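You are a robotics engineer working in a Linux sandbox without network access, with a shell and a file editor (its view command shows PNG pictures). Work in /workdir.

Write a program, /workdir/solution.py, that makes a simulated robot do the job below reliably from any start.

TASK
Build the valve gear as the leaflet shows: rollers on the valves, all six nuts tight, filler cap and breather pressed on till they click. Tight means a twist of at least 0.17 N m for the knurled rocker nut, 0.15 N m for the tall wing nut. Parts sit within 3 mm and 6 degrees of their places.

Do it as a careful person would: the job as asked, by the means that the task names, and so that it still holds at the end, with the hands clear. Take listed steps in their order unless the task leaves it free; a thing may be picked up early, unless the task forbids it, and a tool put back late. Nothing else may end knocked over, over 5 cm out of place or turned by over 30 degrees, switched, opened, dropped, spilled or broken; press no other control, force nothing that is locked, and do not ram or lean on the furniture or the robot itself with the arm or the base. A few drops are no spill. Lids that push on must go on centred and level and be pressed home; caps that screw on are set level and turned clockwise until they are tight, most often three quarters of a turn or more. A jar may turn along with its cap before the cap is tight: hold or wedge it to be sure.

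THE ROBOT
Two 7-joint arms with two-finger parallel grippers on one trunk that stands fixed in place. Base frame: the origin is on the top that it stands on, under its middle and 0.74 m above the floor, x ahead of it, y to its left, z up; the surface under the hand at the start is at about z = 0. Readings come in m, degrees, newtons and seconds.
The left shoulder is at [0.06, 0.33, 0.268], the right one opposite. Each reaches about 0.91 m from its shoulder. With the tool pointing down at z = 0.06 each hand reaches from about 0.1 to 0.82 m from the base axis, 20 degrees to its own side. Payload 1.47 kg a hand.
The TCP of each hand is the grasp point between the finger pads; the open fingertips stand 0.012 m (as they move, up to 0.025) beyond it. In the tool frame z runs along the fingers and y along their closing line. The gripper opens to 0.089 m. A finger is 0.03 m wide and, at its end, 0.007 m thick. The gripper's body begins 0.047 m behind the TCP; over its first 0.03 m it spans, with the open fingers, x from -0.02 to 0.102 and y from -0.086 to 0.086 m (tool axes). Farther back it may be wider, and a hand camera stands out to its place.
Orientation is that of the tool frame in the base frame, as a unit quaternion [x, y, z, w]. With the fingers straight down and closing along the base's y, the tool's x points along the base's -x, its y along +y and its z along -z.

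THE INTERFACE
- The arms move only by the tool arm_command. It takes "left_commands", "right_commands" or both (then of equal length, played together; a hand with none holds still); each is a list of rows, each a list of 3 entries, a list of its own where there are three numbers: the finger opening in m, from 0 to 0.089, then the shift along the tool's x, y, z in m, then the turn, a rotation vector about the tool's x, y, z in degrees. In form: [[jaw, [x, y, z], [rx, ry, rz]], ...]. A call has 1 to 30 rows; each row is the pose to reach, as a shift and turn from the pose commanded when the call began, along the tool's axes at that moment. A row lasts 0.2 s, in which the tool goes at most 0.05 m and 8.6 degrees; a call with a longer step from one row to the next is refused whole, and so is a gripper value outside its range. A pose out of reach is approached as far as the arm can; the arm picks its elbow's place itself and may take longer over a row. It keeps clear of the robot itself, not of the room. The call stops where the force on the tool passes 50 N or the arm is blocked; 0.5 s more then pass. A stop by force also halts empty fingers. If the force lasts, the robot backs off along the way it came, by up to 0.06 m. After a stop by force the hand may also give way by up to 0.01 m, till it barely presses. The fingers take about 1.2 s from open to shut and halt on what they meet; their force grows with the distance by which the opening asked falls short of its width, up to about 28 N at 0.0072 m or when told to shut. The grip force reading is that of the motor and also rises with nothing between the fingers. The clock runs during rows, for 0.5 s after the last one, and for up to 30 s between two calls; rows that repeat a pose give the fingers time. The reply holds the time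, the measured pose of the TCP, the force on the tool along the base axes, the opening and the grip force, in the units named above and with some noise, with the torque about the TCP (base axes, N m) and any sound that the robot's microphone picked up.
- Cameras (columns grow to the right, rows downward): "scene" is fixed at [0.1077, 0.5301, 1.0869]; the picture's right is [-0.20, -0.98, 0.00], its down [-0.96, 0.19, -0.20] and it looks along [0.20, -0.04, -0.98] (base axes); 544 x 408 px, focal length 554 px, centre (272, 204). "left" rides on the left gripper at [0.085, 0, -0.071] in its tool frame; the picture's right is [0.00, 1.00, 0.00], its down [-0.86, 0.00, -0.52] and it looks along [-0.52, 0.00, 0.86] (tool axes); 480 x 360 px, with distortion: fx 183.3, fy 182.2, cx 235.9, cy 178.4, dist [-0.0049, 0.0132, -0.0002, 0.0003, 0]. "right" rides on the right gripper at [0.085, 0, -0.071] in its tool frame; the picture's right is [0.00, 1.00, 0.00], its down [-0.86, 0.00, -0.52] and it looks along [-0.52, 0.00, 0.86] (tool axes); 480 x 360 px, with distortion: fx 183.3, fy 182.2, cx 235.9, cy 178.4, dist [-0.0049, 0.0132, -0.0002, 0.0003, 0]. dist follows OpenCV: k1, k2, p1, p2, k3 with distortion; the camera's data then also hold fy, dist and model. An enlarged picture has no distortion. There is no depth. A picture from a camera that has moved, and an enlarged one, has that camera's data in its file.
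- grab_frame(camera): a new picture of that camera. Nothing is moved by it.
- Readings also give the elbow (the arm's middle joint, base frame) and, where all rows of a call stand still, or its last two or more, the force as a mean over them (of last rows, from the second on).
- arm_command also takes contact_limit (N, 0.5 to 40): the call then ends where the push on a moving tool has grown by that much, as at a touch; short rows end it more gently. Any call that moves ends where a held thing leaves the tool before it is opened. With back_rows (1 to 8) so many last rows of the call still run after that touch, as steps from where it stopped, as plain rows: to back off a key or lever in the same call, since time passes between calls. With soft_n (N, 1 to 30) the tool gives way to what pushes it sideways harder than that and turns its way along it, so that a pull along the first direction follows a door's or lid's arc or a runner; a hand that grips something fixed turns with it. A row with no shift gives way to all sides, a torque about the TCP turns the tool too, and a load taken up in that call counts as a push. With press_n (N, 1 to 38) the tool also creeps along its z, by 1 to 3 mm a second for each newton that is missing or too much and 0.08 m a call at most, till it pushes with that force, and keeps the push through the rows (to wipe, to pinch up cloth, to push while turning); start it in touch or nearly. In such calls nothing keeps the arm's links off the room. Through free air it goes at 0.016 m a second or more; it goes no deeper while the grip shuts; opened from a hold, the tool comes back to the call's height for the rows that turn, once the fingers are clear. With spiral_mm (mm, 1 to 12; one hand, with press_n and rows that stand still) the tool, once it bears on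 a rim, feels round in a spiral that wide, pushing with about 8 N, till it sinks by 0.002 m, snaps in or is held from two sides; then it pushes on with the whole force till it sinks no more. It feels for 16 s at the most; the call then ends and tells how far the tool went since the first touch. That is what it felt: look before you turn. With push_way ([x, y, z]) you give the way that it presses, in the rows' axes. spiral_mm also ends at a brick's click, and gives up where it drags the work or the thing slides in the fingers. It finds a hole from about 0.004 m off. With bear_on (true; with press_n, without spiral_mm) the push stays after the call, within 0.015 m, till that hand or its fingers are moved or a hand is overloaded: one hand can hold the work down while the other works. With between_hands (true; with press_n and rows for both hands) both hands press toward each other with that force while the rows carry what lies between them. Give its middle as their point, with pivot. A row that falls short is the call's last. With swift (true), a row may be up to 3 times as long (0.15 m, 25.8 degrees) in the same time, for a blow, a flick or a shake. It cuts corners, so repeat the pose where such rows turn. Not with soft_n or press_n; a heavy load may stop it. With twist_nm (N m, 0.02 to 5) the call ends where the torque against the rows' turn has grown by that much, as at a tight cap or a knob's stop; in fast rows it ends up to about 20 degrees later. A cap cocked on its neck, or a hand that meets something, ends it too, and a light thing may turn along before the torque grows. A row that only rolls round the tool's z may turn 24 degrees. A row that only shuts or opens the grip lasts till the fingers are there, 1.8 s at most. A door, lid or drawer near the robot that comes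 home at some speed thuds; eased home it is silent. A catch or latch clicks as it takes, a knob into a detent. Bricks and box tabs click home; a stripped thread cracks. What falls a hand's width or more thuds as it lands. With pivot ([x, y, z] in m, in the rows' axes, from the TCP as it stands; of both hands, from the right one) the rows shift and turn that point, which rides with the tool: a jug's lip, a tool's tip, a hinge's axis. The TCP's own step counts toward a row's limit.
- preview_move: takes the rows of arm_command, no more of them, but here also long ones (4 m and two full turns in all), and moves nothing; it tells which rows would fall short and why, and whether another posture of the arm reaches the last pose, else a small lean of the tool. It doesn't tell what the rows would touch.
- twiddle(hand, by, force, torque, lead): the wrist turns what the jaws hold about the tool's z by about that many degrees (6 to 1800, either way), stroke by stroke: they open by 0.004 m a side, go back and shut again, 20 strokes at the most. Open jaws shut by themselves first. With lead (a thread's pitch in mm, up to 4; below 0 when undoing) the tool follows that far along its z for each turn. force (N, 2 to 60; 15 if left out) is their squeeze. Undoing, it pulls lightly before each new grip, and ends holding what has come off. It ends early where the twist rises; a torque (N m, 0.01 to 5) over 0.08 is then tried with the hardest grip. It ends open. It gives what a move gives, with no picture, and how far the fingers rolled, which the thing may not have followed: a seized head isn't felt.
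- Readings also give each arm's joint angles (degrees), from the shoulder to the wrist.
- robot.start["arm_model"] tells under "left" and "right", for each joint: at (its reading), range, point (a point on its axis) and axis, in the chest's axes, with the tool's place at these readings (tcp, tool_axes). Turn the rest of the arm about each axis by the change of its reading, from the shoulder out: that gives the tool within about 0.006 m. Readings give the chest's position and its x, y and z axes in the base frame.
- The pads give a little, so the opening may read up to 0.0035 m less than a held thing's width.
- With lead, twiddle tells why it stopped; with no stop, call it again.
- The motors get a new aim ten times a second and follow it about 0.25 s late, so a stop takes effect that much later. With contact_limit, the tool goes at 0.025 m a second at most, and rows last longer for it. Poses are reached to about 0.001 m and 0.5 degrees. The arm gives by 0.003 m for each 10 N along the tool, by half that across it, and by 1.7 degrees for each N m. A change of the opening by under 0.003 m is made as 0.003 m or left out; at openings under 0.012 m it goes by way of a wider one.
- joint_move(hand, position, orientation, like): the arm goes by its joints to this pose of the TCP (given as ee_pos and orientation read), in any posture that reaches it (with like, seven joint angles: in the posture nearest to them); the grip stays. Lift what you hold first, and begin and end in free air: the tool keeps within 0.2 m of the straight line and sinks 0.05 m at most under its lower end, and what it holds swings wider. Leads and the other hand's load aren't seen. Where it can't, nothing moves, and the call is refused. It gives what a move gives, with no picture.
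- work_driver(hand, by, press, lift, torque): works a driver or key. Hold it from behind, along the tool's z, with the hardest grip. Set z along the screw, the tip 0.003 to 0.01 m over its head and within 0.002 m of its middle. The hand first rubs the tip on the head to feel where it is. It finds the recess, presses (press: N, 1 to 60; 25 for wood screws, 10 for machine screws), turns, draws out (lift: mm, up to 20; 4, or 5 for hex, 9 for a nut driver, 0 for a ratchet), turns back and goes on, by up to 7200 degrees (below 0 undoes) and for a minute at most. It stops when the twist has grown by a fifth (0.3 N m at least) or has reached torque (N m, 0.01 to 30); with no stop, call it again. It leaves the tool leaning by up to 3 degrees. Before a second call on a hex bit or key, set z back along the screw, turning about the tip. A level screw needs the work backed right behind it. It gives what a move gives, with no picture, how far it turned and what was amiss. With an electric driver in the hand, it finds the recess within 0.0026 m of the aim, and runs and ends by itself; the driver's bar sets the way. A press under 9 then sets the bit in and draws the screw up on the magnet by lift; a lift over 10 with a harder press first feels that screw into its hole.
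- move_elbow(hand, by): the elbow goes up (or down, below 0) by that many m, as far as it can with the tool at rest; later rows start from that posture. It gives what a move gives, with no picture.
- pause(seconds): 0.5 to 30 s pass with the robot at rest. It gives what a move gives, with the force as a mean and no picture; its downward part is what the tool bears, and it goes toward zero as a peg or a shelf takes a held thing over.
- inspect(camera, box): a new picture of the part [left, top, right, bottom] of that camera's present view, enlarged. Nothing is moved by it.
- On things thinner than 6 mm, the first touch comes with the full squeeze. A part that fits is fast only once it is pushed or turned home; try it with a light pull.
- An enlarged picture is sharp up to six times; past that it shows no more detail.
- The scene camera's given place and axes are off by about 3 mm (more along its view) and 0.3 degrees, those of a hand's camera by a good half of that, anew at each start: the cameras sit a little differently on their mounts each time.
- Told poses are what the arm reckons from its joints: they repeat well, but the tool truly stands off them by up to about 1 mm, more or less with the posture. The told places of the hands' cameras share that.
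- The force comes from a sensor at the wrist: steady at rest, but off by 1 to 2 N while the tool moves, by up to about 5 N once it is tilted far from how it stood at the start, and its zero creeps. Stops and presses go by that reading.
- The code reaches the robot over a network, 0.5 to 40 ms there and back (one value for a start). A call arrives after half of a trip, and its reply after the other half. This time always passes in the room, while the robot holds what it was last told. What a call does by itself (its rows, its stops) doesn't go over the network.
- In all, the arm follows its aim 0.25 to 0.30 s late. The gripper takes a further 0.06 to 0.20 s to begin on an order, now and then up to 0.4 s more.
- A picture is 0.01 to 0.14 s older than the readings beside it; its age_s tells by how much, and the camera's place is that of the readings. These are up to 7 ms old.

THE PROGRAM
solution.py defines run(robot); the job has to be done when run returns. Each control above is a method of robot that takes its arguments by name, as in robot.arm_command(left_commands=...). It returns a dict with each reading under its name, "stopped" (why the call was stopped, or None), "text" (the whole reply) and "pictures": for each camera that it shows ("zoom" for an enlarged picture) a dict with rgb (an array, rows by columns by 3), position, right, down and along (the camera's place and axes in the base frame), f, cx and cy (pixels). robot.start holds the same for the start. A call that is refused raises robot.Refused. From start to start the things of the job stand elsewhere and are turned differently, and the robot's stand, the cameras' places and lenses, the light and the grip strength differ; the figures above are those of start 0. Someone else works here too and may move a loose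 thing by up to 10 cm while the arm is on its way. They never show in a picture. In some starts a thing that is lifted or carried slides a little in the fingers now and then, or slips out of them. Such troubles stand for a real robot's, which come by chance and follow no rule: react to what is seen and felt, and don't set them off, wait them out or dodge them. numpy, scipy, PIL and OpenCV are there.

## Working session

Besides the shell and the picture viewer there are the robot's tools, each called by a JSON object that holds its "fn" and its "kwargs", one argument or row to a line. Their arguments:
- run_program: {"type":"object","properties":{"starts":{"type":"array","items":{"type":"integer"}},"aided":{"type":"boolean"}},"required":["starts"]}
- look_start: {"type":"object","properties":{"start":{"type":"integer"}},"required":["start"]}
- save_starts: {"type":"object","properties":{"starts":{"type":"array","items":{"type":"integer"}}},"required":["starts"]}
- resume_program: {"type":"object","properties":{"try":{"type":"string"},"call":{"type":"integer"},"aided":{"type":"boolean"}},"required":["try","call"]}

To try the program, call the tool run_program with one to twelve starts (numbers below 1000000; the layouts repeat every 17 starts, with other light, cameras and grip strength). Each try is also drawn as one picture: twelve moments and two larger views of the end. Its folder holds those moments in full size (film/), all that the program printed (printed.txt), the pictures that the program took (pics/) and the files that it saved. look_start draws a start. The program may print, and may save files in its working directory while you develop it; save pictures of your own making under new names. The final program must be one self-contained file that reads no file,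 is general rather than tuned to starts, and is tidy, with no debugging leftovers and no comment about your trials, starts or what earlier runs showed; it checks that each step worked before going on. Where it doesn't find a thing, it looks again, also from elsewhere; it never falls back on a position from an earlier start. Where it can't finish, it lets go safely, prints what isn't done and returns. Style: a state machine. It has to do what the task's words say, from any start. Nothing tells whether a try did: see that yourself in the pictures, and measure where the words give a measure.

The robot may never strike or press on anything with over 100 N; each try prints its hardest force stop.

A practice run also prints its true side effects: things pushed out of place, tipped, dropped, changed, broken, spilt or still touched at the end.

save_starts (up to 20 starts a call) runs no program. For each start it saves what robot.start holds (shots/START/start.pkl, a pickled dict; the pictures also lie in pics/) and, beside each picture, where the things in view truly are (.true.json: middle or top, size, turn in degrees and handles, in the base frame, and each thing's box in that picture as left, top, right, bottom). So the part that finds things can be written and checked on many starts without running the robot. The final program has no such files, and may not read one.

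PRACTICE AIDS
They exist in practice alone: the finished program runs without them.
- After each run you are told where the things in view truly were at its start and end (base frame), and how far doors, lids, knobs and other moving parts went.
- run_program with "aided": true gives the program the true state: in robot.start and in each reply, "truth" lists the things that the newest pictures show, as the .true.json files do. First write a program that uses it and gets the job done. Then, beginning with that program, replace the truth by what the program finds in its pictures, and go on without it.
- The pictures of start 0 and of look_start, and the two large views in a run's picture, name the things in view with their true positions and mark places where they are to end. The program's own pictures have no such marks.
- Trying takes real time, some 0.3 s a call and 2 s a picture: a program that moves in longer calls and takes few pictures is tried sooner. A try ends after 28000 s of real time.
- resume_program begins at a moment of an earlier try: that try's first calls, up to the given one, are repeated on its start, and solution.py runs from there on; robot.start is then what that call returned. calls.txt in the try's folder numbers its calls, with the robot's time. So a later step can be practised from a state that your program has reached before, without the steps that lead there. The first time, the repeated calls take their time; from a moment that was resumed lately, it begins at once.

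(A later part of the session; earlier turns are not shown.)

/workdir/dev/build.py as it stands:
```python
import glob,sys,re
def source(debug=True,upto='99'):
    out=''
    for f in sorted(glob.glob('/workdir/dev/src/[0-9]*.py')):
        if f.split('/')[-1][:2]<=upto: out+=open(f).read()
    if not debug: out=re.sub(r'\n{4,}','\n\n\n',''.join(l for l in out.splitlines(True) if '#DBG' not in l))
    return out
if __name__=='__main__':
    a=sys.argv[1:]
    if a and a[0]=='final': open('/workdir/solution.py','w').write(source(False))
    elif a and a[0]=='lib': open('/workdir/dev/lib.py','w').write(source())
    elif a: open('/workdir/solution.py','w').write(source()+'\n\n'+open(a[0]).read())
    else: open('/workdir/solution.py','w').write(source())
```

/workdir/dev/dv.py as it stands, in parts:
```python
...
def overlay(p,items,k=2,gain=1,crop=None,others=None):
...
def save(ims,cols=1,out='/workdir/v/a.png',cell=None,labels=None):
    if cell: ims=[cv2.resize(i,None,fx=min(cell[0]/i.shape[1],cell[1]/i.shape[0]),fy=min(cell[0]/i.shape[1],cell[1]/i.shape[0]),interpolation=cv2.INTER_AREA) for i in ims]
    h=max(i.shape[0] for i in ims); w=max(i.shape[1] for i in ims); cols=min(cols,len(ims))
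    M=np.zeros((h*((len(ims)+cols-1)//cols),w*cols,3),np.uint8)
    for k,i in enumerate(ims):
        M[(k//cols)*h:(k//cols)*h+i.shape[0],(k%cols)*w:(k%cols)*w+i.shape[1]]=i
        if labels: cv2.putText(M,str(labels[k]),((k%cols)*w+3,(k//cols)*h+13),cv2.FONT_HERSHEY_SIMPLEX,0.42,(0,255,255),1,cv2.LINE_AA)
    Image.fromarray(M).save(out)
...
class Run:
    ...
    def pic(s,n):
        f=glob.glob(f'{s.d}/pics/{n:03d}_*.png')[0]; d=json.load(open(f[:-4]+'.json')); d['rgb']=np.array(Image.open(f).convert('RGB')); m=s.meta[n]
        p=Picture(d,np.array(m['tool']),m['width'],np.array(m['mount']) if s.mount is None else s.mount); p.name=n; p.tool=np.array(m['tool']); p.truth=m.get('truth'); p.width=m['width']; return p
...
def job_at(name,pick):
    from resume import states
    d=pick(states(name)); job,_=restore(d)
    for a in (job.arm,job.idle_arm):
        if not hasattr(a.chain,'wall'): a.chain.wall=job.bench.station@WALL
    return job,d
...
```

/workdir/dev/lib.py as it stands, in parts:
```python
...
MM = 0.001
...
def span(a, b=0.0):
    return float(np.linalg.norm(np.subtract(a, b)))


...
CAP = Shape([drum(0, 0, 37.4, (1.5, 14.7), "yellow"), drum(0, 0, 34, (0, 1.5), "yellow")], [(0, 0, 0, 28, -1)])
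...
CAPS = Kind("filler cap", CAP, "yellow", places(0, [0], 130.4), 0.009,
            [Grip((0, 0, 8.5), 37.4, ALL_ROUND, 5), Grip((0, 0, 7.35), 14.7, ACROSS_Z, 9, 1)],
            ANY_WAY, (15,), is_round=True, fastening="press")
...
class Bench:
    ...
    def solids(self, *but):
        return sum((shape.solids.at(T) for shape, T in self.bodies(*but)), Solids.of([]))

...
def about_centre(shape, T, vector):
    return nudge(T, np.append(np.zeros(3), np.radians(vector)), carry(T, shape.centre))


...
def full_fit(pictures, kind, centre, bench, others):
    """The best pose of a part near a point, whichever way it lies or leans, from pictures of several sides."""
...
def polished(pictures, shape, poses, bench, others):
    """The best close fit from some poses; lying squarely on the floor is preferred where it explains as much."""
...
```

```bash
cd /workdir; g() { sed -n "$2,$3p" runs/040_start$1/log.txt | grep -v "^known\|  swing\|CHOOSE\|IDENTIFY [0-9]\|  head <\|RECOVER\|  stroke\|   nip" | cut -c1-200; }; n=$(grep -n DROP runs/040_start143/log.txt | head -1 | cut -d: -f1); g 143 $n $((n+50)); echo; n=$(grep -n DROP runs/040_start146/log.txt | tail -1 | cut -d: -f1); g 146 $n 2000 | head -90
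```

```text
DROP way cover (370.2,264.9,106.7) yaw -4.5 tilt 0.2
TROUBLE FIT dropped on purpose
  holding 0.0  (369.9,264.8,199.3) yaw 10.4 tilt 0.2v
224 cpu75 SEARCH 5 
   recognised [152] 262 cover <(512.7,216.4,-0.3) yaw -166.3 tilt 0.4 m-92 e0.14 t0.53> cover:-92
   recognised [155] 27 knurled nut <(245.6,660.9,5.8) yaw -2.5 tilt 11.0 m79 e0.68 t1.00> d nut:79
   recognised [161] 63 rocker <(548.7,163.7,18.3) yaw 88.0 tilt 24.5v m-11 e0.32 t0.34> ocker:-11
   recognised [162] 25 knurled nut <(479.0,263.8,18.4) yaw -1.2 tilt 25.2v m19 e0.43 t0.55> d nut:19
   recognised [163] 27 knurled nut <(238.7,665.1,6.2) yaw 4.9 tilt 1.1 m95 e0.61 t1.00> d nut:95
   recognised [177] 27 knurled nut <(350.1,681.9,15.9) yaw 166.9 tilt 64.0v m68 e0.60 t0.97> d nut:68
   recognised [188] 27 knurled nut <(482.8,249.4,-1.2) yaw 2.1 tilt 36.1 m27 e0.59 t0.27> d nut:27
  examined knurled nut [192, 194] <(476.1,252.3,-1.7) yaw 95.0 tilt 79.2 m-31 e0.37 t0.13> from (479.0,263.8,18.4) yaw 0.2 tilt 25.2v
   recognised [192, 194] 50 knurled nut <(490.7,249.0,1.9) yaw 91.2 tilt 69.0 m-6 e0.39 t0.26> ocker:-11 d nut:-6
  examined knurled nut [197, 199] <(352.2,676.9,2.3) yaw 179.2 tilt 84.1v m96 e0.49 t1.00> from (350.1,681.9,15.9) yaw -89.3 tilt 64.0v
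   recognised [197, 199] 50 breather <(339.2,680.0,-5.1) yaw 4.8 tilt 10.9 m159 e0.26 t0.95> ather:159 d nut:99 guide:143 ocker:73
  examined rocker [201, 204] <(550.4,157.4,12.7) yaw -3.7 tilt 74.8 m-52 e0.26 t0.34> from (548.7,163.7,18.3) yaw 88.0 tilt 24.5v
   recognised [201, 204] 50 rocker <(551.9,157.9,15.6) yaw -7.0 tilt 80.1 m-44 e0.29 t0.34> ocker:-44
314 cpu112 SEARCH 5 
   recognised [207] 27 knurled nut <(242.4,659.2,8.7) yaw 14.9 tilt 6.9 m115 e0.75 t1.00> d nut:115
   recognised [210] 27 knurled nut <(450.4,413.5,12.8) yaw -38.5 tilt 81.6v m20 e0.54 t0.59> d nut:20
   recognised [214] 27 knurled nut <(233.3,284.1,19.7) yaw 5.3 tilt 11.3v m2 e0.43 t0.11> d nut:2
   recognised [218] 27 knurled nut <(239.0,660.7,7.4) yaw 3.6 tilt 2.7 m133 e0.77 t1.00> d nut:133
   recognised [223] 27 knurled nut <(237.4,672.1,10.5) yaw -2.8 tilt 8.6 m87 e0.55 t1.00> d nut:87
   recognised [224] 27 knurled nut <(314.3,465.8,0.0) yaw 0.0 tilt 0.0 m0 e0.00 t0.00> d nut:0
  examined cover [246, 248] <(291.7,389.6,36.1) yaw -179.4 tilt 6.3 m86 e0.40 t0.07> from (289.8,392.3,54.3) yaw 0.4 tilt 0.0
  examined knurled nut [250, 253] <(443.4,416.1,5.5) yaw 49.3 tilt 86.8v m33 e0.69 t0.13> from (450.4,413.5,12.8) yaw 51.8 tilt 81.6v
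   recognised [250, 253] 50 rocker <(461.3,424.7,18.2) yaw -130.9 tilt 0.4v m143 e0.63 t0.82> ocker:143 r cap:53
  third view 255 <(461.4,424.5,17.9) yaw -131.5 tilt 0.4v m244 e0.63 t0.80>

DROP way filler cap (267.0,349.3,62.5) yaw 23.4 tilt 1.4
TROUBLE FIT dropped on purpose
  holding 0.0 snap (266.5,349.3,90.9) yaw 83.8 tilt 1.4v
1239 cpu249 SEARCH 1 
   recognised [859] 51 filler cap <(298.8,370.7,1.5) yaw 20.7 tilt 11.9 m202 e0.70 t0.98> guide:-59 ocker:74 d nut:41 r cap:202
1251 cpu251 MEASURE 1 filler cap
  examined filler cap [861, 863] <(299.7,369.9,4.7) yaw 56.2 tilt 7.9 m390 e0.69 t0.98> from (298.8,370.7,1.5) yaw -79.5 tilt 11.9
  third view 865 <(299.0,370.8,4.4) yaw -110.6 tilt 12.1 m460 e0.69 t0.96>
1263 cpu253 PLAN 1 filler cap
TROUBLE PLAN no grasp reaches the filler cap
1266 cpu254 MEASURE 1 filler cap
  examined filler cap [868, 870] <(299.5,371.2,5.2) yaw -33.0 tilt 14.8 m387 e0.69 t0.98> from (299.0,370.8,4.4) yaw -93.0 tilt 12.1
  third view 872 <(299.5,370.9,5.0) yaw -121.6 tilt 13.8 m591 e0.70 t0.98>
1276 cpu256 PLAN 1 filler cap
  plan drag (315.2,361.3,48.4) yaw -85.5 tilt 28.3v [ 0.114 -0.    -0.   ] grasp None 1.9
1276 cpu256 DRAG 1 filler cap
  touched [ 1.  -0.4 -3.1] [-0.9  0.1  2.9]
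  pressing [-2.2 -0.3  7. ]
  dragged [109.6   0.   -7.3] [-0.7 -0.7  0.2] None
1303 cpu256 SEARCH 1 
   recognised [888] 45 filler cap <(300.0,371.2,4.3) yaw -15.4 tilt 16.8 m130 e0.90 t0.99> r cap:130 ocker:53 d nut:44
1306 cpu262 MEASURE 1 filler cap
  examined filler cap [890, 892] <(300.7,372.6,4.5) yaw -40.6 tilt 16.4 m423 e0.78 t0.98> from (300.0,371.2,4.3) yaw -82.9 tilt 16.8
  third view 896 <(300.7,372.5,4.0) yaw -111.0 tilt 16.2 m612 e0.77 t0.98>
1330 cpu264 PLAN 1 filler cap
  plan drag (278.1,362.2,47.2) yaw -0.0 tilt 39.8v [-0.029 -0.008  0.   ] grasp None 3.3
1330 cpu265 DRAG 1 filler cap
  touched [ 0.3 -0.2 -4. ] [0.6 0.2 1. ]
  pressing [-0.6  1.6  7.7]
  dragged [-29.   -7.5  -5.7] [ 0.2  0.4 -0.1] None
1350 cpu265 SEARCH 1 
   recognised [922] 36 pushrod guide <(641.1,147.0,0.0) yaw 0.0 tilt 0.0 m0 e0.00 t0.00> guide:0
   recognised [925] 27 knurled nut <(216.9,682.3,15.3) yaw -1.6 tilt 2.8v m29 e0.85 t0.72> d nut:29
   recognised [926] 27 knurled nut <(287.4,632.0,1.4) yaw 16.6 tilt 14.5 m34 e0.81 t0.57> d nut:34
1386 cpu270 SEARCH 1 
   recognised [931] 49 filler cap <(298.4,371.1,1.9) yaw -5.2 tilt 11.2 m218 e0.76 t0.99> guide:-77 ocker:71 d nut:24 r cap:218
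   recognised [932] 27 knurled nut <(366.6,471.0,11.1) yaw 4.5 tilt 90.0 m9 e0.33 t0.23> d nut:9
1389 cpu273 MEASURE 1 filler cap
  examined filler cap [934, 938] <(299.3,370.4,4.9) yaw 8.1 tilt 10.6 m398 e0.73 t0.99> from (298.4,371.1,1.9) yaw -93.6 tilt 11.2
  third view 942 <(299.2,371.3,4.8) yaw -77.3 tilt 15.5 m620 e0.77 t0.99>
1409 cpu275 PLAN 1 filler cap
  plan drag (317.1,361.6,49.1) yaw -90.0 tilt 21.9v [ 0.12 -0.   -0.  ] grasp None 3.4
1409 cpu276 DRAG 1 filler cap
  touched [ 0.3  0.1 -2.3] [-0.1 -0.5  1.2]
  pressing [-0.6 -0.2  3.5]
  dragged [ 1.201e+02  1.000e-01 -4.400e+00] [-0.6 -0.6  0.7] None
1434 cpu276 SEARCH 1 
   recognised [955] 22 knurled nut <(-47.2,266.8,18.5) yaw 56.4 tilt 23.5v m7 e0.36 t0.57> d nut:7
   recognised [956] 35 knurled nut <(-37.8,212.8,17.9) yaw 2.2 tilt 22.3v m-1 e0.29 t0.44> d nut:-1 ocker:-15
   recognised [957] 48 filler cap <(291.9,367.3,11.3) yaw 104.5 tilt 87.0v m159 e0.63 t0.93> guide:-58 ocker:77 d nut:38 r cap:159
1436 cpu282 MEASURE 1 filler cap
  examined filler cap [960, 962] <(300.3,371.2,3.7) yaw -24.0 tilt 15.4 m421 e0.77 t0.98> from (291.9,367.3,11.3) yaw -165.5 tilt 87.0v
  third view 964 <(300.2,371.3,3.9) yaw -92.4 tilt 15.5 m618 e0.74 t0.98>
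1455 cpu284 PLAN 1 filler cap
  plan drag (309.4,362.1,48.4) yaw -85.5 tilt 28.3v [ 0.12 -0.   -0.  ] grasp None 5.2
1455 cpu284 DRAG 1 filler cap
  touched [ 0.7 -0.1 -3.2] [-0.2  0.   0.8]
  pressing [-1.   0.   3.9]
  dragged [119.5   0.2  -5.4] [-0.4 -0.4  0.7] None
1484 cpu285 SEARCH 1 
   recognised [981] 52 filler cap <(302.1,369.7,2.4) yaw -20.2 tilt 10.5 m219 e0.74 t0.99> guide:-57 ocker:83 d nut:37 r cap:219
1486 cpu287 MEASURE 1 filler cap
  examined filler cap [983, 985] <(302.5,371.1,3.9) yaw -0.2 tilt 14.2 m433 e0.79 t0.99> from (302.1,369.7,2.4) yaw -100.8 tilt 10.5
  third view 987 <(302.4,371.1,4.0) yaw -95.2 tilt 13.9 m624 e0.75 t0.99>
1501 cpu289 PLAN 1 filler cap
  preview (298.0,360.0,46.7) yaw 170.4 tilt 35.3v left hand would fall short: row 1 (row 1: the arm would meet the robot's body; short by 0.057 m and 17.0 degrees; another posture of the arm reaches t
  plan drag (298.0,360.0,46.7) yaw 170.4 tilt 35.3v [-0.029 -0.008  0.   ] grasp None 4.1
1501 cpu290 DRAG 1 filler cap
  touched [ 0.5  0.  -3. ] [0.5 0.1 0.7]
  pressing [-0.1  0.6  4.1]
  dragged [-28.3  -7.9  -4.8] [0.3 0.4 0.3] None
1524 cpu290 SEARCH 1 
   recognised [1000] 44 filler cap <(303.2,374.9,12.2) yaw -15.4 tilt 75.3 m148 e0.43 t0.98> r cap:148 ocker:81 d nut:31
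   recognised [1005] 27 knurled nut <(281.8,627.4,6.0) yaw -8.1 tilt 6.2 m100 e0.66 t0.91> d nut:100
   recognised [1008] 27 knurled nut <(218.6,684.0,4.2) yaw -14.0 tilt 1.7 m107 e0.82 t0.94> d nut:107
   recognised [1009] 27 knurled nut <(287.9,622.4,10.6) yaw 173.6 tilt 74.3 m68 e0.51 t0.94> d nut:68
   recognised [1012] 46 filler cap <(296.2,369.3,13.2) yaw 84.7 tilt 85.6 m182 e0.67 t0.93> guide:-72 ocker:87 d nut:36 r cap:182
1545 cpu298 MEASURE 1 filler cap
  examined filler cap [1014, 1016] <(301.2,371.7,3.9) yaw -18.8 tilt 16.1 m427 e0.80 t0.97> from (296.2,369.3,13.2) yaw -5.3 tilt 85.6
  third view 1018 <(301.2,371.7,4.1) yaw -111.5 tilt 16.0 m616 e0.77 t0.98>
1558 cpu300 PLAN 1 filler cap
  plan drag (278.5,361.0,47.1) yaw -0.0 tilt 39.8v [-0.029 -0.008  0.   ] grasp None 5.0
1558 cpu301 DRAG 1 filler cap
  touched [-0.4 -0.5 -3.8] [0.1 0.4 0.6]
  pressing [-1.3  0.8  6.5]
  dragged [-29.1  -8.3  -5.9] [0.5 0.4 0.5] None
1577 cpu301 SEARCH 1 
   recognised [1032] 27 knurled nut <(359.8,648.3,16.4) yaw -52.8 tilt 77.3 m43 e0.34 t0.82> d nut:43
   recognised [1042] 27 knurled nut <(218.0,681.8,0.8) yaw -2.3 tilt 2.5 m55 e0.85 t0.96> d nut:55
   recognised [1043] 27 knurled nut <(292.0,629.3,-1.8) yaw -2.0 tilt 14.1 m30 e0.73 t0.43> d nut:30
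```

```bash
cd /workdir; grep -n SKIPPED runs/040*/log.txt; cat > /tmp/a.py <<'E'
from dv import *
for s in (141,145,148,144,142,147):
    r=Run(f'040_start{s}'); last=None; print('==',s,(r.H[:3,3]/MM).round())
    for n,m in r.meta.items():
        w=sorted([(tuple((np.array(t['centre'])/MM).round().astype(int).tolist()),round(t['yaw']),t.get('tilt')) for t in m['truth'] or [] if 'wing' in t['name']])
        for x in w:
            if x[0][2]<55 and (last is None or span(np.array(x[0]),np.array(last))>4): print('  ',n,round(m['t']),x); last=x[0]
E
./py /tmp/a.py
```

```text
runs/040_start141/log.txt:338:SKIPPED wing nut
runs/040_start144/log.txt:294:SKIPPED wing nut
runs/040_start145/log.txt:477:SKIPPED wing nut
runs/040_start148/log.txt:357:SKIPPED wing nut
== 141 [290. 191.   0.]
== 145 [240. 541.   0.]
   228 351 ((161, 329, 40), -8, 180)
== 148 [290.  92.   0.]
== 144 [290. 292.   0.]
== 142 [290. 392.   0.]
== 147 [240. 341.   0.]
```

```bash
cd /workdir; g() { sed -n "$2,$3p" runs/040_start$1/log.txt | grep -v "^known\|  swing\|CHOOSE\|IDENTIFY [0-9]\|  head <\|RECOVER\|  stroke\|   nip\|  true" | grep -v "recognised.* 27 knurled" | cut -c1-190; }; echo 141; n=$(grep -n DROP runs/040_start141/log.txt | sed -n 2p | cut -d: -f1); g 141 $n 338 | head -70; echo 145;  n=$(grep -n DROP runs/040_start145/log.txt | sed -n 2p | cut -d: -f1); g 145 $n 477 | grep "wing\|SEARCH" | head -40
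```

```text
141
DROP way wing nut (347.9,212.7,146.7) yaw -179.5 tilt 5.6
TROUBLE FIT dropped on purpose
  holding 0.0 thud (339.7,212.8,237.2) yaw 0.5 tilt 5.8v
558 cpu115 SEARCH 3 
view failed the arm fell short by 0.053 m: None
view failed no clear way leads there
609 cpu123 SEARCH 3 
   recognised [416] 44 wing nut <(-47.4,71.7,1.4) yaw -84.9 tilt 11.3 m12 e0.11 t1.00> g nut:12 ocker:-1
  on head 431 wing nut
  examined wing nut [433, 435] <(256.1,-86.3,10.6) yaw 134.6 tilt 0.1 m87 e0.17 t0.90> from (253.3,-83.4,22.2) yaw -0.2 tilt 0.0
   recognised [433, 435] 50 wing nut <(233.8,-29.7,22.1) yaw 12.1 tilt 87.9 m215 e0.07 t0.99> g nut:215 ather:120 d nut:67 ocker:-43
  examined wing nut [437, 439] <(251.9,23.4,11.0) yaw 87.0 tilt 0.3 m87 e0.17 t0.90> from (253.6,26.6,22.2) yaw -0.2 tilt 0.0
   recognised [437, 439] 50 wing nut <(305.9,24.0,20.1) yaw -94.4 tilt 87.9 m286 e0.19 t0.99> g nut:286 ather:118 d nut:77 ocker:-88
  examined wing nut [441, 443] <(291.8,292.4,43.8) yaw 2.8 tilt 0.3 m-110 e0.22 t0.08> from (290.5,288.4,58.5) yaw -0.2 tilt 0.0
   recognised [441, 443] 50 rocker <(310.3,303.3,2.9) yaw -1.5 tilt 18.9v m37 e0.51 t0.29> g nut:26 ocker:37 ather:14 d nut:20 guide:8
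  examined knurled nut [446, 448] <(343.9,352.8,-2.6) yaw 0.6 tilt 82.1v m77 e0.87 t1.00> from (345.1,332.9,14.9) yaw 89.6 tilt 89.5
  third view 450 <(344.8,352.8,-2.9) yaw 91.4 tilt 81.9v m89 e0.54 t0.88>
  impossible knurled nut (344.8,352.8,-2.9) yaw 89.6 tilt 81.9v 1.7460563314093773
TROUBLE IDENTIFY no wing nut is in sight
727 cpu165 SEARCH 3 
  on head 491 wing nut <(275.7,287.7,14.2) yaw 176.9 tilt 5.2 m157 e0.34 t0.95> <(267.1,279.9,28.1) yaw 179.1 tilt 2.4 m138 e0.41 t0.81> <(332.2,119.5,115.9) yaw 90.6 tilt 1.2 m36 e0.29 t0.6
  examined wing nut [493, 495] <(291.8,255.8,59.6) yaw 179.8 tilt 0.1 m146 e0.27 t0.98> from (297.1,251.4,50.8) yaw 176.9 tilt 5.2
   recognised [493, 495] 50 wing nut <(274.4,269.9,5.3) yaw -179.9 tilt 0.4 m133 e0.35 t0.97> g nut:133
  impossible wing nut (274.4,269.9,5.3) yaw -179.9 tilt 0.4 1.0071075630339523
  examined wing nut [498, 500] <(328.6,123.4,120.1) yaw -118.3 tilt 0.4 m-34 e0.18 t0.48> from (332.2,119.5,115.9) yaw 90.6 tilt 1.2
   recognised [498, 500] 50 wing nut <(340.3,188.1,46.6) yaw -20.8 tilt 86.2 m84 e0.08 t0.88> guide:77 ocker:41 g nut:84 ather:31 d nut:44
  examined wing nut [502, 504] <(251.7,-82.0,14.5) yaw 89.5 tilt 0.1 m135 e0.21 t1.00> from (253.3,-83.4,22.2) yaw -0.2 tilt 0.0
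   recognised [502, 504] 50 wing nut <(305.3,-56.7,25.1) yaw -90.6 tilt 85.5v m265 e0.16 t1.00> g nut:265 ather:117 d nut:89
  examined wing nut [506, 508] <(257.5,23.3,13.9) yaw 89.5 tilt 0.3 m114 e0.23 t0.90> from (253.6,26.6,22.2) yaw -0.2 tilt 0.0
   recognised [506, 508] 50 wing nut <(305.8,26.4,24.0) yaw -92.1 tilt 87.4v m253 e0.13 t1.00> g nut:253 ather:123 d nut:85 ocker:-44
  examined wing nut [510, 513] <(291.1,292.5,46.2) yaw 14.5 tilt 0.6 m-124 e0.20 t0.09> from (290.5,288.4,58.5) yaw -0.2 tilt 0.0
   recognised [510, 513] 50 wing nut <(296.6,339.8,12.6) yaw -1.6 tilt 11.3 m151 e0.32 t0.98> g nut:151
  examined knurled nut [516, 518] <(366.4,186.0,1.1) yaw 18.8 tilt 0.3 m136 e0.77 t0.53> from (368.6,182.1,4.0) yaw 105.2 tilt 5.2
   recognised [516, 518] 50 knurled nut <(366.4,186.0,1.1) yaw -4.7 tilt 0.3 m139 e0.77 t0.55> d nut:139 ather:33 g nut:125 ocker:-39
  examined rocker [520, 522] <(326.9,434.9,8.5) yaw -0.2 tilt 0.6 m489 e0.69 t0.86> from (321.9,433.4,13.0) yaw -0.4 tilt 2.3
  examined knurled nut [524, 526] <(181.2,378.0,0.7) yaw 12.9 tilt 0.2 m166 e0.77 t0.70> from (180.8,373.0,3.4) yaw -0.7 tilt 1.4
  examined rocker [528, 532] <(116.0,236.5,-0.3) yaw 32.7 tilt 0.2 m493 e0.69 t0.92> from (116.7,236.8,-2.1) yaw 32.5 tilt 1.5
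  examined rocker [535, 537] <(227.2,221.0,3.1) yaw 70.4 tilt 17.5 m548 e0.74 t0.87> from (226.4,221.1,1.9) yaw 70.8 tilt 12.6
  third view 539 <(227.2,220.8,3.1) yaw 70.4 tilt 17.7 m800 e0.72 t0.85>
  examined filler cap [541, 543] <(274.5,-32.6,22.4) yaw 20.6 tilt 0.2 m442 e0.79 t0.99> from (274.3,-31.5,21.8) yaw 0.8 tilt 1.3
  examined knurled nut [549, 553] <(147.9,486.2,0.6) yaw -2.9 tilt 0.2 m164 e0.78 t0.66> from (148.7,485.9,-1.0) yaw -0.2 tilt 1.9
  examined pushrod guide [555, 557] <(471.5,196.3,-0.3) yaw 97.5 tilt 0.0 m79 e0.38 t0.52> from (460.5,206.5,-2.3) yaw 88.1 tilt 2.1
   recognised [555, 557] 50 pushrod guide <(479.7,197.3,-0.3) yaw 97.5 tilt 0.0 m194 e0.50 t0.66> ocker:84 g nut:35 guide:194 ather:-5
  examined knurled nut [560, 562] <(275.1,384.5,3.6) yaw -14.7 tilt 0.4 m223 e0.79 t1.00> from (276.2,385.4,4.2) yaw -167.4 tilt 3.3
  examined rocker [567, 569] <(89.5,122.5,0.9) yaw 55.8 tilt 0.1 m536 e0.70 t0.93> from (89.0,122.5,-1.0) yaw 55.8 tilt 1.6
  examined breather [573, 577] <(203.4,107.9,0.4) yaw -3.1 tilt 0.1 m382 e0.81 t0.98> from (202.1,108.2,3.9) yaw 1.7 tilt 0.3
TROUBLE IDENTIFY no wing nut is in sight
980 cpu256 SEARCH 3 
   recognised [581] 60 pushrod guide <(493.1,199.3,1.0) yaw 97.4 tilt 2.2 m224 e0.82 t0.79> guide:224 ocker:80 d nut:-23 g nut:67 ather:-16 r cap:-71
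   recognised [582] 90 wing nut <(373.6,217.8,12.8) yaw 95.9 tilt 83.0v m236 e0.62 t0.95> g nut:236 guide:102 ocker:94
983 cpu265 MEASURE 3 wing nut
  examined wing nut [585, 588] <(374.0,216.4,7.6) yaw 98.6 tilt 89.1v m493 e0.64 t0.94> from (373.6,217.8,12.8) yaw 95.9 tilt 83.0v
  third view 590 <(374.0,216.5,8.0) yaw 98.7 tilt 89.2v m697 e0.59 t0.93>
  examined pushrod guide [592, 594] <(493.5,198.5,0.5) yaw 97.6 tilt 0.3 m521 e0.94 t0.93> from (493.1,199.3,1.0) yaw 97.4 tilt 2.2
1005 cpu270 PLAN 3 wing nut
  plan move (421.7,223.7,25.9) yaw -6.3 tilt 0.8v G (0.0,18.5,48.0) yaw -122.0 tilt 90.0v w 0.009800000000000001 open 0.027 3.2 11.7
1005 cpu271 PICK 3 wing nut
  pre-grasp 597 <(373.1,216.7,7.6) yaw 98.3 tilt 89.2v m269 e0.69 t0.95> [-0.8  0.2 -0.4]
TROUBLE PICK the fingers were stopped 0.009 m short of the wing nut
1015 cpu271 FINISH 3 wing nut
SKIPPED wing nut
145
DROP way wing nut (215.8,353.6,159.0) yaw -0.1 tilt 3.8
342 cpu116 SEARCH 4 
391 cpu127 SEARCH 4 
  on head 293 wing nut <(228.0,620.4,121.7) yaw -91.2 tilt 1.3 m71 e0.30 t0.87> <(222.0,558.6,114.0) yaw 96.4 tilt 1.8 m66 e0.28 t0.79> <(294.6,639.4,54.5) yaw -75.4 tilt 17.4 m29 e0.58 t0.7
  examined wing nut [296, 298] <(224.5,615.4,109.6) yaw -47.2 tilt 0.2 m1 e0.15 t0.65> from (228.0,620.4,121.7) yaw -91.2 tilt 1.3
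   recognised [296, 298] 50 wing nut <(235.7,568.1,1.0) yaw -66.2 tilt 10.8 m80 e0.15 t1.00> g nut:80
  examined wing nut [300, 303] <(227.1,563.3,101.7) yaw -99.4 tilt 0.1 m57 e0.21 t0.74> from (222.0,558.6,114.0) yaw 96.4 tilt 1.8
  examined wing nut [305, 307] <(296.6,637.1,45.6) yaw -73.6 tilt 0.3 m-49 e0.22 t0.39> from (294.6,639.4,54.5) yaw -75.4 tilt 17.4
  examined wing nut [312, 315] <(205.6,262.9,10.3) yaw 133.4 tilt 0.1 m40 e0.08 t0.88> from (205.3,266.5,22.4) yaw 0.2 tilt 0.1
   recognised [312, 315] 50 wing nut <(255.0,293.4,24.1) yaw -90.0 tilt 85.3v m209 e0.15 t1.00> g nut:209 ather:96 d nut:74 guide:56
  examined wing nut [317, 319] <(240.3,448.4,59.3) yaw 0.5 tilt 0.2 m-18 e0.25 t0.45> from (240.6,446.7,58.6) yaw 0.2 tilt 0.1
   recognised [317, 319] 50 wing nut <(273.6,472.3,47.5) yaw -91.9 tilt 83.0 m192 e0.28 t0.99> g nut:192
519 cpu191 MEASURE 4 wing nut
  examined wing nut [326, 328] <(204.2,375.2,22.4) yaw 0.3 tilt 0.0 m333 e0.72 t0.83> from (204.9,376.5,22.3) yaw 0.2 tilt 0.1
532 cpu191 PLAN 4 wing nut
532 cpu193 PICK 4 wing nut
556 cpu194 FIT 4 wing nut
578 cpu196 FASTEN 4 wing nut
712 cpu196 CHECK 4 wing nut
712 cpu196 SEARCH 3 
765 cpu209 SEARCH 3 
  on head 507 wing nut <(218.8,463.8,120.6) yaw -100.4 tilt 17.3 m12 e0.31 t0.53> <(298.9,641.7,7.0) yaw 0.1 tilt 3.1 m8 e0.34 t0.42>
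  examined wing nut [509, 512] <(223.7,459.9,115.0) yaw -42.1 tilt 0.1 m-101 e0.14 t0.26> from (218.8,463.8,120.6) yaw -100.4 tilt 17.3
  examined wing nut [514, 516] <(294.9,645.6,-3.6) yaw 107.1 tilt 0.2 m51 e0.30 t0.59> from (298.9,641.7,7.0) yaw 0.1 tilt 3.1
  examined wing nut [518, 522] <(211.3,270.3,11.5) yaw 0.3 tilt 0.2 m94 e0.14 t0.96> from (205.3,266.5,22.4) yaw 0.2 tilt 0.1
   recognised [518, 522] 50 wing nut <(254.7,259.5,36.7) yaw -90.3 tilt 77.8v m224 e0.09 t1.00> g nut:224 ather:107 d nut:67 ocker:-2
  examined wing nut [524, 526] <(207.2,374.4,16.0) yaw 0.7 tilt 0.0 m68 e0.11 t0.92> from (204.9,376.5,22.3) yaw 0.2 tilt 0.1
   recognised [524, 526] 50 wing nut <(254.4,377.7,34.3) yaw -87.7 tilt 78.4v m207 e0.08 t1.00> g nut:207 ather:93 d nut:65
  examined wing nut [528, 530] <(238.1,641.6,69.5) yaw -0.1 tilt 0.1 m22 e0.29 t0.52> from (239.9,638.7,58.3) yaw 0.2 tilt 0.1
   recognised [528, 530] 50 wing nut <(226.1,614.8,21.7) yaw -0.1 tilt 4.4 m116 e0.48 t0.87> g nut:116
  impossible wing nut (225.8,611.9,21.0) yaw -0.7 tilt 6.4 1.3607818456181997
TROUBLE IDENTIFY no wing nut is in sight
873 cpu256 SEARCH 3 
  on head 567 wing nut <(284.8,417.7,3.6) yaw -104.8 tilt 2.8 m54 e0.32 t0.69> <(198.4,506.2,124.4) yaw 68.5 tilt 19.1 m51 e0.33 t1.00> <(253.2,656.1,3.0) yaw -179.4 tilt 6.7 m25 e0.51 t0.37
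  examined wing nut [569, 572] <(283.4,414.8,14.2) yaw 0.1 tilt 0.2 m-61 e0.19 t0.37> from (284.8,417.7,3.6) yaw -104.8 tilt 2.8
   recognised [569, 572] 50 wing nut <(282.3,390.1,-3.3) yaw 92.4 tilt 5.7 m126 e0.23 t0.98> g nut:126 d nut:55 ather:108 ocker:-90
  examined wing nut [575, 577] <(203.6,503.9,128.6) yaw -125.5 tilt 0.3 m-11 e0.17 t0.58> from (198.4,506.2,124.4) yaw 68.5 tilt 19.1
   recognised [575, 577] 50 wing nut <(243.9,455.3,-11.3) yaw 0.8 tilt 7.8 m103 e0.47 t0.98> g nut:103
  impossible wing nut (243.9,450.4,-9.9) yaw 0.8 tilt 11.1 1.3393786558694842
  examined wing nut [581, 583] <(203.3,270.3,10.5) yaw -0.2 tilt 0.1 m73 e0.15 t0.89> from (205.3,266.5,22.4) yaw 0.2 tilt 0.1
```

```bash
cd /workdir; cat > /tmp/a.py <<'E'
from dv import *
r=Run('040_start141')
ns=[n for n,m in r.meta.items() if 558<m['t']<727][:6]+[581,582]
ims=[r.pic(n).rgb for n in ns]
r=Run('040_start145')
n2=[n for n,m in r.meta.items() if 342<m['t']<400][:4]
ims+=[r.pic(n).rgb for n in n2]
save(ims,4,cell=(400,300),labels=ns+n2)
E
./py /tmp/a.py;  g() { sed -n "$2,$3p" runs/040_start$1/log.txt | grep -v "^known\|  swing\|CHOOSE\|IDENTIFY [0-9]\|  head <\|RECOVER\|  stroke\|   nip\|  true" | grep -v "recognised.* 27 knurled" | cut -c1-190; }; n=$(grep -n "dragged" runs/040_start148/log.txt | sed -n 1p | cut -d: -f1); g 148 $((n-12)) 357 | grep "wing\|SEARCH\|dragged" | head -24
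```

```text
449 cpu90 CHECK 4 wing nut
449 cpu90 MEASURE 3 wing nut
  examined wing nut [307, 309] <(204.3,-167.4,28.6) yaw 46.6 tilt 88.8v m441 e0.54 t0.94> from (204.3,-168.0,28.9) yaw 47.7 tilt 89.8v
   recognised [307, 309] 50 wing nut <(203.9,-167.6,31.1) yaw 45.7 tilt 87.0v m444 e0.56 t0.93> g nut:444 guide:202 ather:135 d nut:89 ocker:102
468 cpu101 PLAN 3 wing nut
468 cpu105 DRAG 3 wing nut
  dragged [-75.7  19.8  -2.5] [-0.1 -0.4 -0.1] None
488 cpu105 SEARCH 3 
   recognised [327] 79 wing nut <(216.5,-186.1,22.2) yaw 82.8 tilt 11.1 m81 e0.10 t0.97> guide:78 g nut:81 ather:73
547 cpu116 SEARCH 3 
   recognised [360] 55 wing nut <(182.6,-176.4,18.9) yaw 41.1 tilt 84.6v m169 e0.58 t0.85> guide:31 ocker:13 d nut:-4 g nut:169 ather:-16 r cap:-47
549 cpu120 MEASURE 3 wing nut
  examined wing nut [363, 365] <(193.9,-168.0,29.8) yaw 39.0 tilt 75.3v m92 e0.30 t0.62> from (182.6,-176.4,18.9) yaw 41.1 tilt 84.6v
   recognised [363, 365] 50 wing nut <(228.7,-182.5,-32.8) yaw -40.8 tilt 11.2 m147 e0.42 t0.83> g nut:147 guide:84 ocker:78 ather:-30
  impossible wing nut (229.3,-182.9,-32.9) yaw -41.0 tilt 10.7 1.198349260097511
577 cpu131 SEARCH 3 wing nut
   recognised [375] 69 wing nut <(231.0,-123.5,26.6) yaw 14.3 tilt 85.4 m108 e0.08 t0.99> g nut:108 guide:93 ather:70
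614 cpu140 SEARCH 3 wing nut
  on head 437 wing nut <(310.2,193.7,16.1) yaw 179.5 tilt 3.5 m129 e0.28 t0.93> <(303.7,186.3,14.4) yaw -0.7 tilt 4.4 m123 e0.28 t0.89> <(335.3,0.9,-2.6) yaw -54.2 tilt 2.6 m113 e0.43 t0.74>
  examined wing nut [439, 441] <(291.5,163.5,43.6) yaw 179.8 tilt 0.2 m104 e0.27 t0.98> from (289.5,159.4,50.0) yaw 179.5 tilt 3.5
   recognised [439, 441] 50 wing nut <(303.1,143.2,20.4) yaw 90.0 tilt 25.3 m173 e0.42 t0.90> g nut:173
  impossible wing nut (301.3,147.6,20.5) yaw 90.0 tilt 27.1 1.1945988279219082
  examined wing nut [445, 447] <(334.4,-2.4,-6.4) yaw 79.6 tilt 0.2 m-53 e0.26 t0.25> from (329.9,0.4,5.4) yaw -54.2 tilt 2.6
   recognised [445, 447] 50 wing nut <(314.3,-19.8,5.1) yaw -2.7 tilt 9.9 m84 e0.40 t0.63> ocker:38 guide:55 g nut:84 ather:45
```

View /workdir/v/a.png

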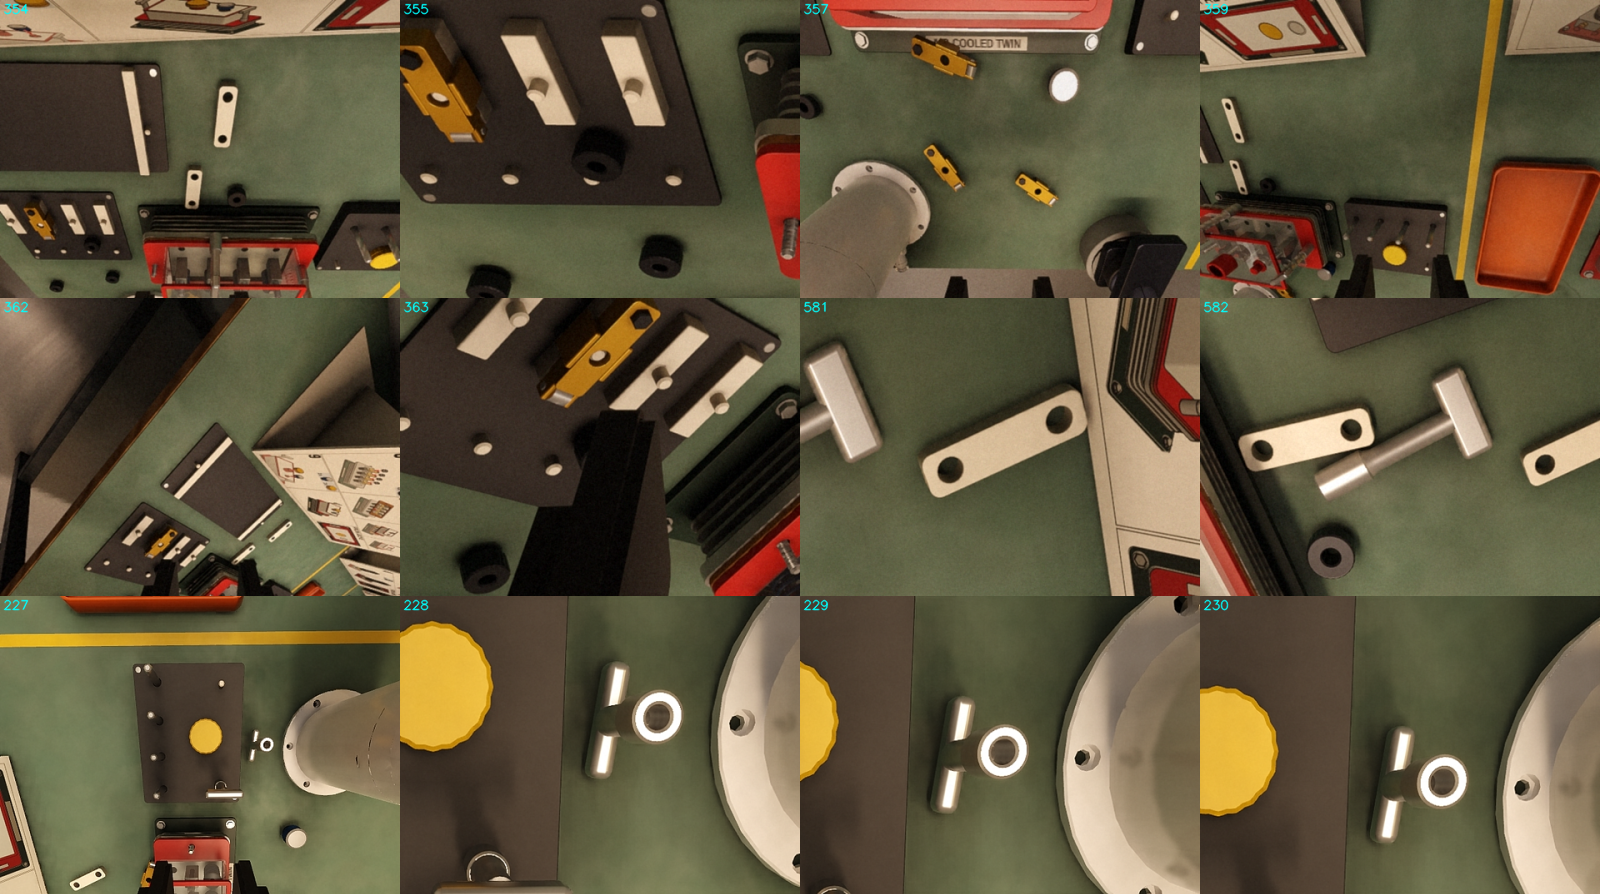

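```bash
cd /workdir; cat > /tmp/a.py <<'E'
from dv import *
r=Run('040_start148'); ims=[r.pic(n).rgb for n in (327,360,363,365)]
r=Run('040_start143'); n2=[n for n,m in r.meta.items() if 224<m['t']<400 and r.pic(n).f[0]<200][:4]; ims+=[r.pic(n).rgb for n in n2]
r=Run('040_start146'); ims+=[r.pic(n).rgb for n in (861,865)]
r=Run('040_start141'); ims+=[r.pic(n).rgb for n in (431,491)]
save(ims,4,cell=(400,300),labels=[327,360,363,365]+n2+[861,865,431,491])
E
./py /tmp/a.py; grep -n "def is_fallen" -A4 dev/src/*.py; grep -n "def merit(" -A4 dev/src/*.py; sed -n '/^def refine/,/^def merits/p' dev/src/40_vision.py
```

```text
dev/src/10_math.py:98:def is_fallen(T):
dev/src/10_math.py-99-    return 45 < tilt_of(T) < 135
dev/src/10_math.py-100-
dev/src/10_math.py-101-
dev/src/10_math.py-102-def tool_down(yaw, pitch=0.0):
dev/src/40_vision.py:238:def merit(edges, length, tint, area):
dev/src/40_vision.py-239-    """How much a shape explains of a picture, in millimetres of edge."""
dev/src/40_vision.py-240-    return (edges - 0.25 * length) / MM + 0.25 * (tint - 0.5 * area) / MM ** 2
dev/src/40_vision.py-241-
dev/src/40_vision.py-242-
def refine(pictures, shape, T, belief, others=None, prior=None, tolerances=(1.5, 1.0, 0.7, 0.5, 0.35, 0.35)):
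    """Moves the shape from T till its edges lie on those in the pictures, looking ever less far (mm) for them."""
    prior = T if prior is None else prior
    for tolerance in tolerances:
        A, b = (sum(v) for v in zip(*(edge_equations(p, shape, T, others, tolerance * MM) for p in pictures)))
        T = nudge(T, np.linalg.solve(A + belief, b - belief @ difference(T, prior, shape)), carry(T, shape.centre))
    return T


def box_of_shifts(reach, step, axes=np.eye(3)):
    """A grid of shifts out to reach (three lengths, mm) along some axes."""
    ranges = [np.arange(-int(r / step), int(r / step) + 1) * step * MM for r in reach]
    return np.stack(np.meshgrid(*ranges), -1).reshape(-1, 3) @ axes[:3, :3].T


STAY = np.zeros((1, 3))


def edge_lengths(pixels, normals, every, width):
    """The length of edge (pixels) that every so many points stand for; edges that coincide are counted once."""
    at = (pixels / width).astype(np.float32)
    ways = np.column_stack([normals[:, 0] ** 2 - normals[:, 1] ** 2, 2 * normals[:, 0] * normals[:, 1]]).astype(np.float32)
    apart = (at[::every] ** 2).sum(1)[:, None] + (at ** 2).sum(1) - 2 * at[::every] @ at.T
    crowd = (np.maximum(0, 1 - apart) * np.maximum(0, ways[::every] @ ways.T)).sum(1)
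    return every * width * 4 / 3 / crowd, ways[::every]


def edge_scores(picture, shape, T, shifts, blur, others):
    """For each shift of the shape, the length of its edges that lie on the picture's; and the length in view."""
    centre = carry(T, shape.centre)
    _, pixels, normals = picture.outline(shape, T, others)
    if not len(pixels):
        return np.zeros(len(shifts)), 0
    every, scale = max(1, len(pixels) // 140), picture.scale(centre)
    lengths, ways = edge_lengths(pixels, normals, every, max(1.4 * shape.step, 1.6 * blur) * scale)
    moves = picture.project(centre + shifts) - picture.project(centre)
    found = sample(picture.spread_ridges(blur * scale), moves[:, None] + pixels[::every])
    return found.reshape(len(shifts), -1) @ (ways * lengths[:, None]).ravel() / scale, lengths.sum() / scale


def sheen(picture, shaft, others):
    """From 0 to 1, how far a shaft shows the bright streak along its middle that flat things of its outline lack."""
    axis = carry(shaft.T, np.outer(np.linspace(-0.9, 0.9, 25), Z) * shaft.half[2])
    axis = axis[picture.inside(picture.project(axis)) & ~picture.blockers(others).hide(axis, picture.eye)]
    if not len(axis):
        return 0.0
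    across = 0.75 * shaft.radius * unit(np.cross(shaft.T[:3, 2], axis[0] - picture.eye))
    pixels = picture.project(axis[:, None] + np.outer(np.linspace(-1, 1, 9), across))
    tones = sample(picture.tones, pixels).mean(2)
    streak = (tones - tones[:, [0, -1]].max(1, keepdims=True)) * sample(picture.tints["cream"], pixels)
    return ramp(np.median(streak.max(1)), 0, 0.125)


def edges_found(picture, shape, T, others):
    """The length of the shape's edges that lie closely on the picture's, and the length in view."""
    _, pixels, normals = picture.outline(shape, T, others)
    if not len(pixels):
        return 0.0, 0.0
    scale = picture.scale(carry(T, shape.centre))
    lengths = edge_lengths(pixels, normals, 1, 1.4 * shape.step * scale)[0] / scale
    found = picture.edges_across(pixels, normals, max(0.9, 0.5 * MM * scale))[1] @ lengths
    if shape.has_shaft and is_fallen(T):
        found *= 0.5 + 0.5 * sheen(picture, moved(T, shape.list[0]), others)
    return found, lengths.sum()


def tint_scores(picture, shape, T, shifts, others):
    """For each shift of the shape, the area of its skin that has the right colour; and the area in view."""
    centre = carry(T, shape.centre)
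    points, colours, weights = shape.skin_seen(T, picture.eye, picture.blockers(others))
    pixels = picture.project(points)
    weights = weights * picture.inside(pixels) * (1.4 * shape.step) ** 2
    every = max(1, len(points) // (100 if len(shifts) > 1 else 2000))
    moves, scores = picture.project(centre + shifts) - picture.project(centre), np.zeros(len(shifts))
    for colour in set(colours[::every]):
        which = np.nonzero(colours[::every] == colour)[0] * every
        scores += sample(picture.tints[colour], moves[:, None] + pixels[which]) @ weights[which]
    return scores * weights.sum() / max(weights[::every].sum(), 1e-12), weights.sum()


def merit(edges, length, tint, area):
    """How much a shape explains of a picture, in millimetres of edge."""
    return (edges - 0.25 * length) / MM + 0.25 * (tint - 0.5 * area) / MM ** 2


def merits(pictures, shape, T, shifts, blur, others):
```

View /workdir/v/a.png

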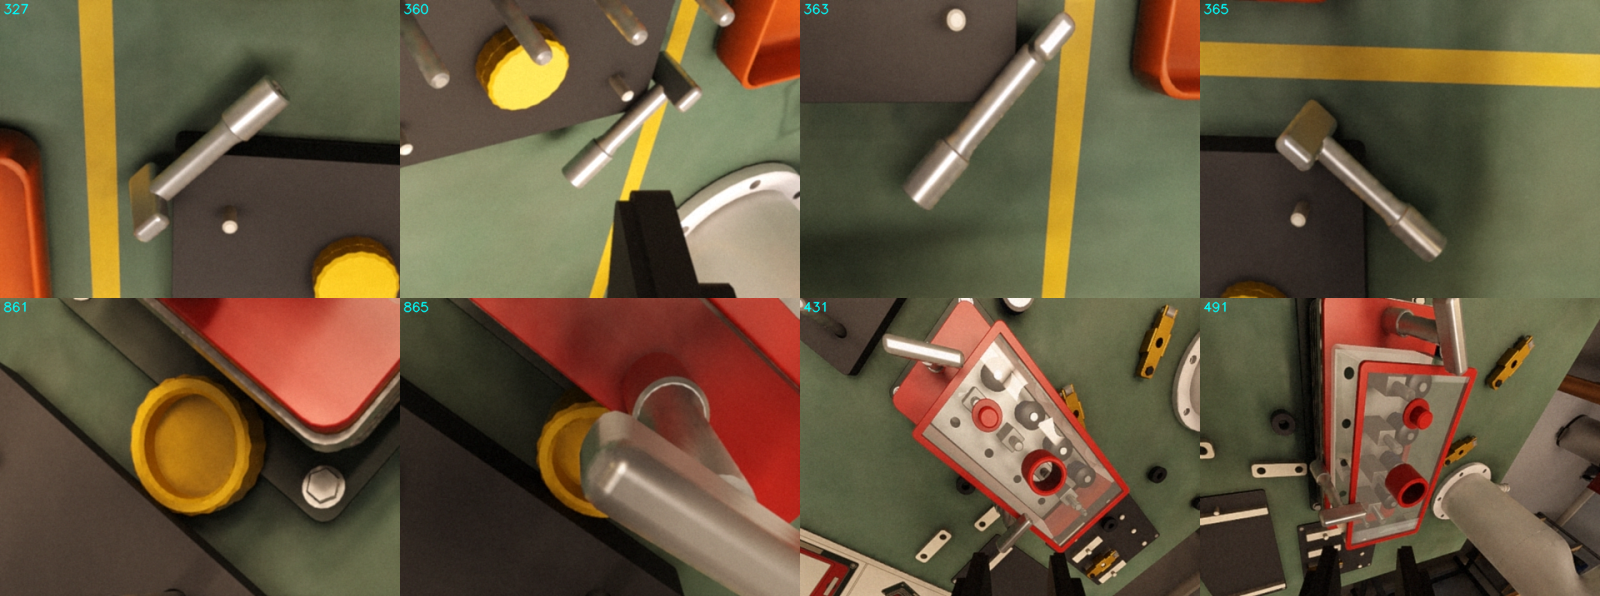

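```bash
cd /workdir; cat > /tmp/a.py <<'E'
from dv import *
r=Run('040_start146')
job,d=job_at('040_start146',lambda S:[s for s in S if s['state']=='MEASURE' and s['t']>1245][0])
b=job.bench; part=job.part; others=b.solids(part)
ims=[]
for ns in ((861,863),(868,870),(890,892)):
    P=[r.pic(n) for n in ns]
    f=full_fit(P,CAPS,part.centre,b,others); print(ns,f)
    g=polished(P,CAP,[about_centre(CAP,f.T,180*f.T[:3,0])],b,others); print('   flipped',g)
    ims+=[overlay(P[0],[(CAP,f.T)],others=others,crop=30),overlay(P[0],[(CAP,g.T)],others=others,crop=30)]
r=Run('040_start143')
n2=[n for n,m in r.meta.items() if 224<m['t']<400][:40]
print([(n,round(r.pic(n).f[0])) for n in n2])
ims+=[r.pic(n).rgb for n in (152,154)]
save(ims,4,cell=(400,300))
E
./py /tmp/a.py
```

```text
(861, 863) <(299.7,369.9,4.6) yaw 16.4 tilt 7.8 m389 e0.69 t0.97>
   flipped <(298.6,367.7,19.4) yaw 15.8 tilt 8.7v m324 e0.59 t0.94>
(868, 870) <(299.5,371.2,5.2) yaw -56.0 tilt 14.7 m386 e0.68 t0.98>
   flipped <(298.9,367.3,19.4) yaw -55.0 tilt 13.3v m333 e0.61 t0.95>
(890, 892) <(300.7,372.6,4.5) yaw -5.4 tilt 16.4 m419 e0.78 t0.98>
   flipped <(300.5,368.3,18.7) yaw -9.1 tilt 14.3v m347 e0.62 t0.96>
[(152, 288), (154, 281), (155, 1086), (160, 288), (161, 1088), (162, 1088), (163, 1101), (170, 313), (176, 390), (177, 1086), (179, 353), (187, 474), (188, 1089), (190, 605), (192, 641), (194, 681), (197, 1088), (199, 989), (201, 640), (204, 640), (206, 296), (207, 1091), (209, 296), (210, 1103), (213, 288), (214, 1089), (217, 281), (218, 1094), (220, 377), (222, 376), (223, 1088), (224, 1088), (226, 436), (229, 436), (231, 436), (238, 455), (244, 274), (246, 332), (248, 322), (250, 990)]
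```

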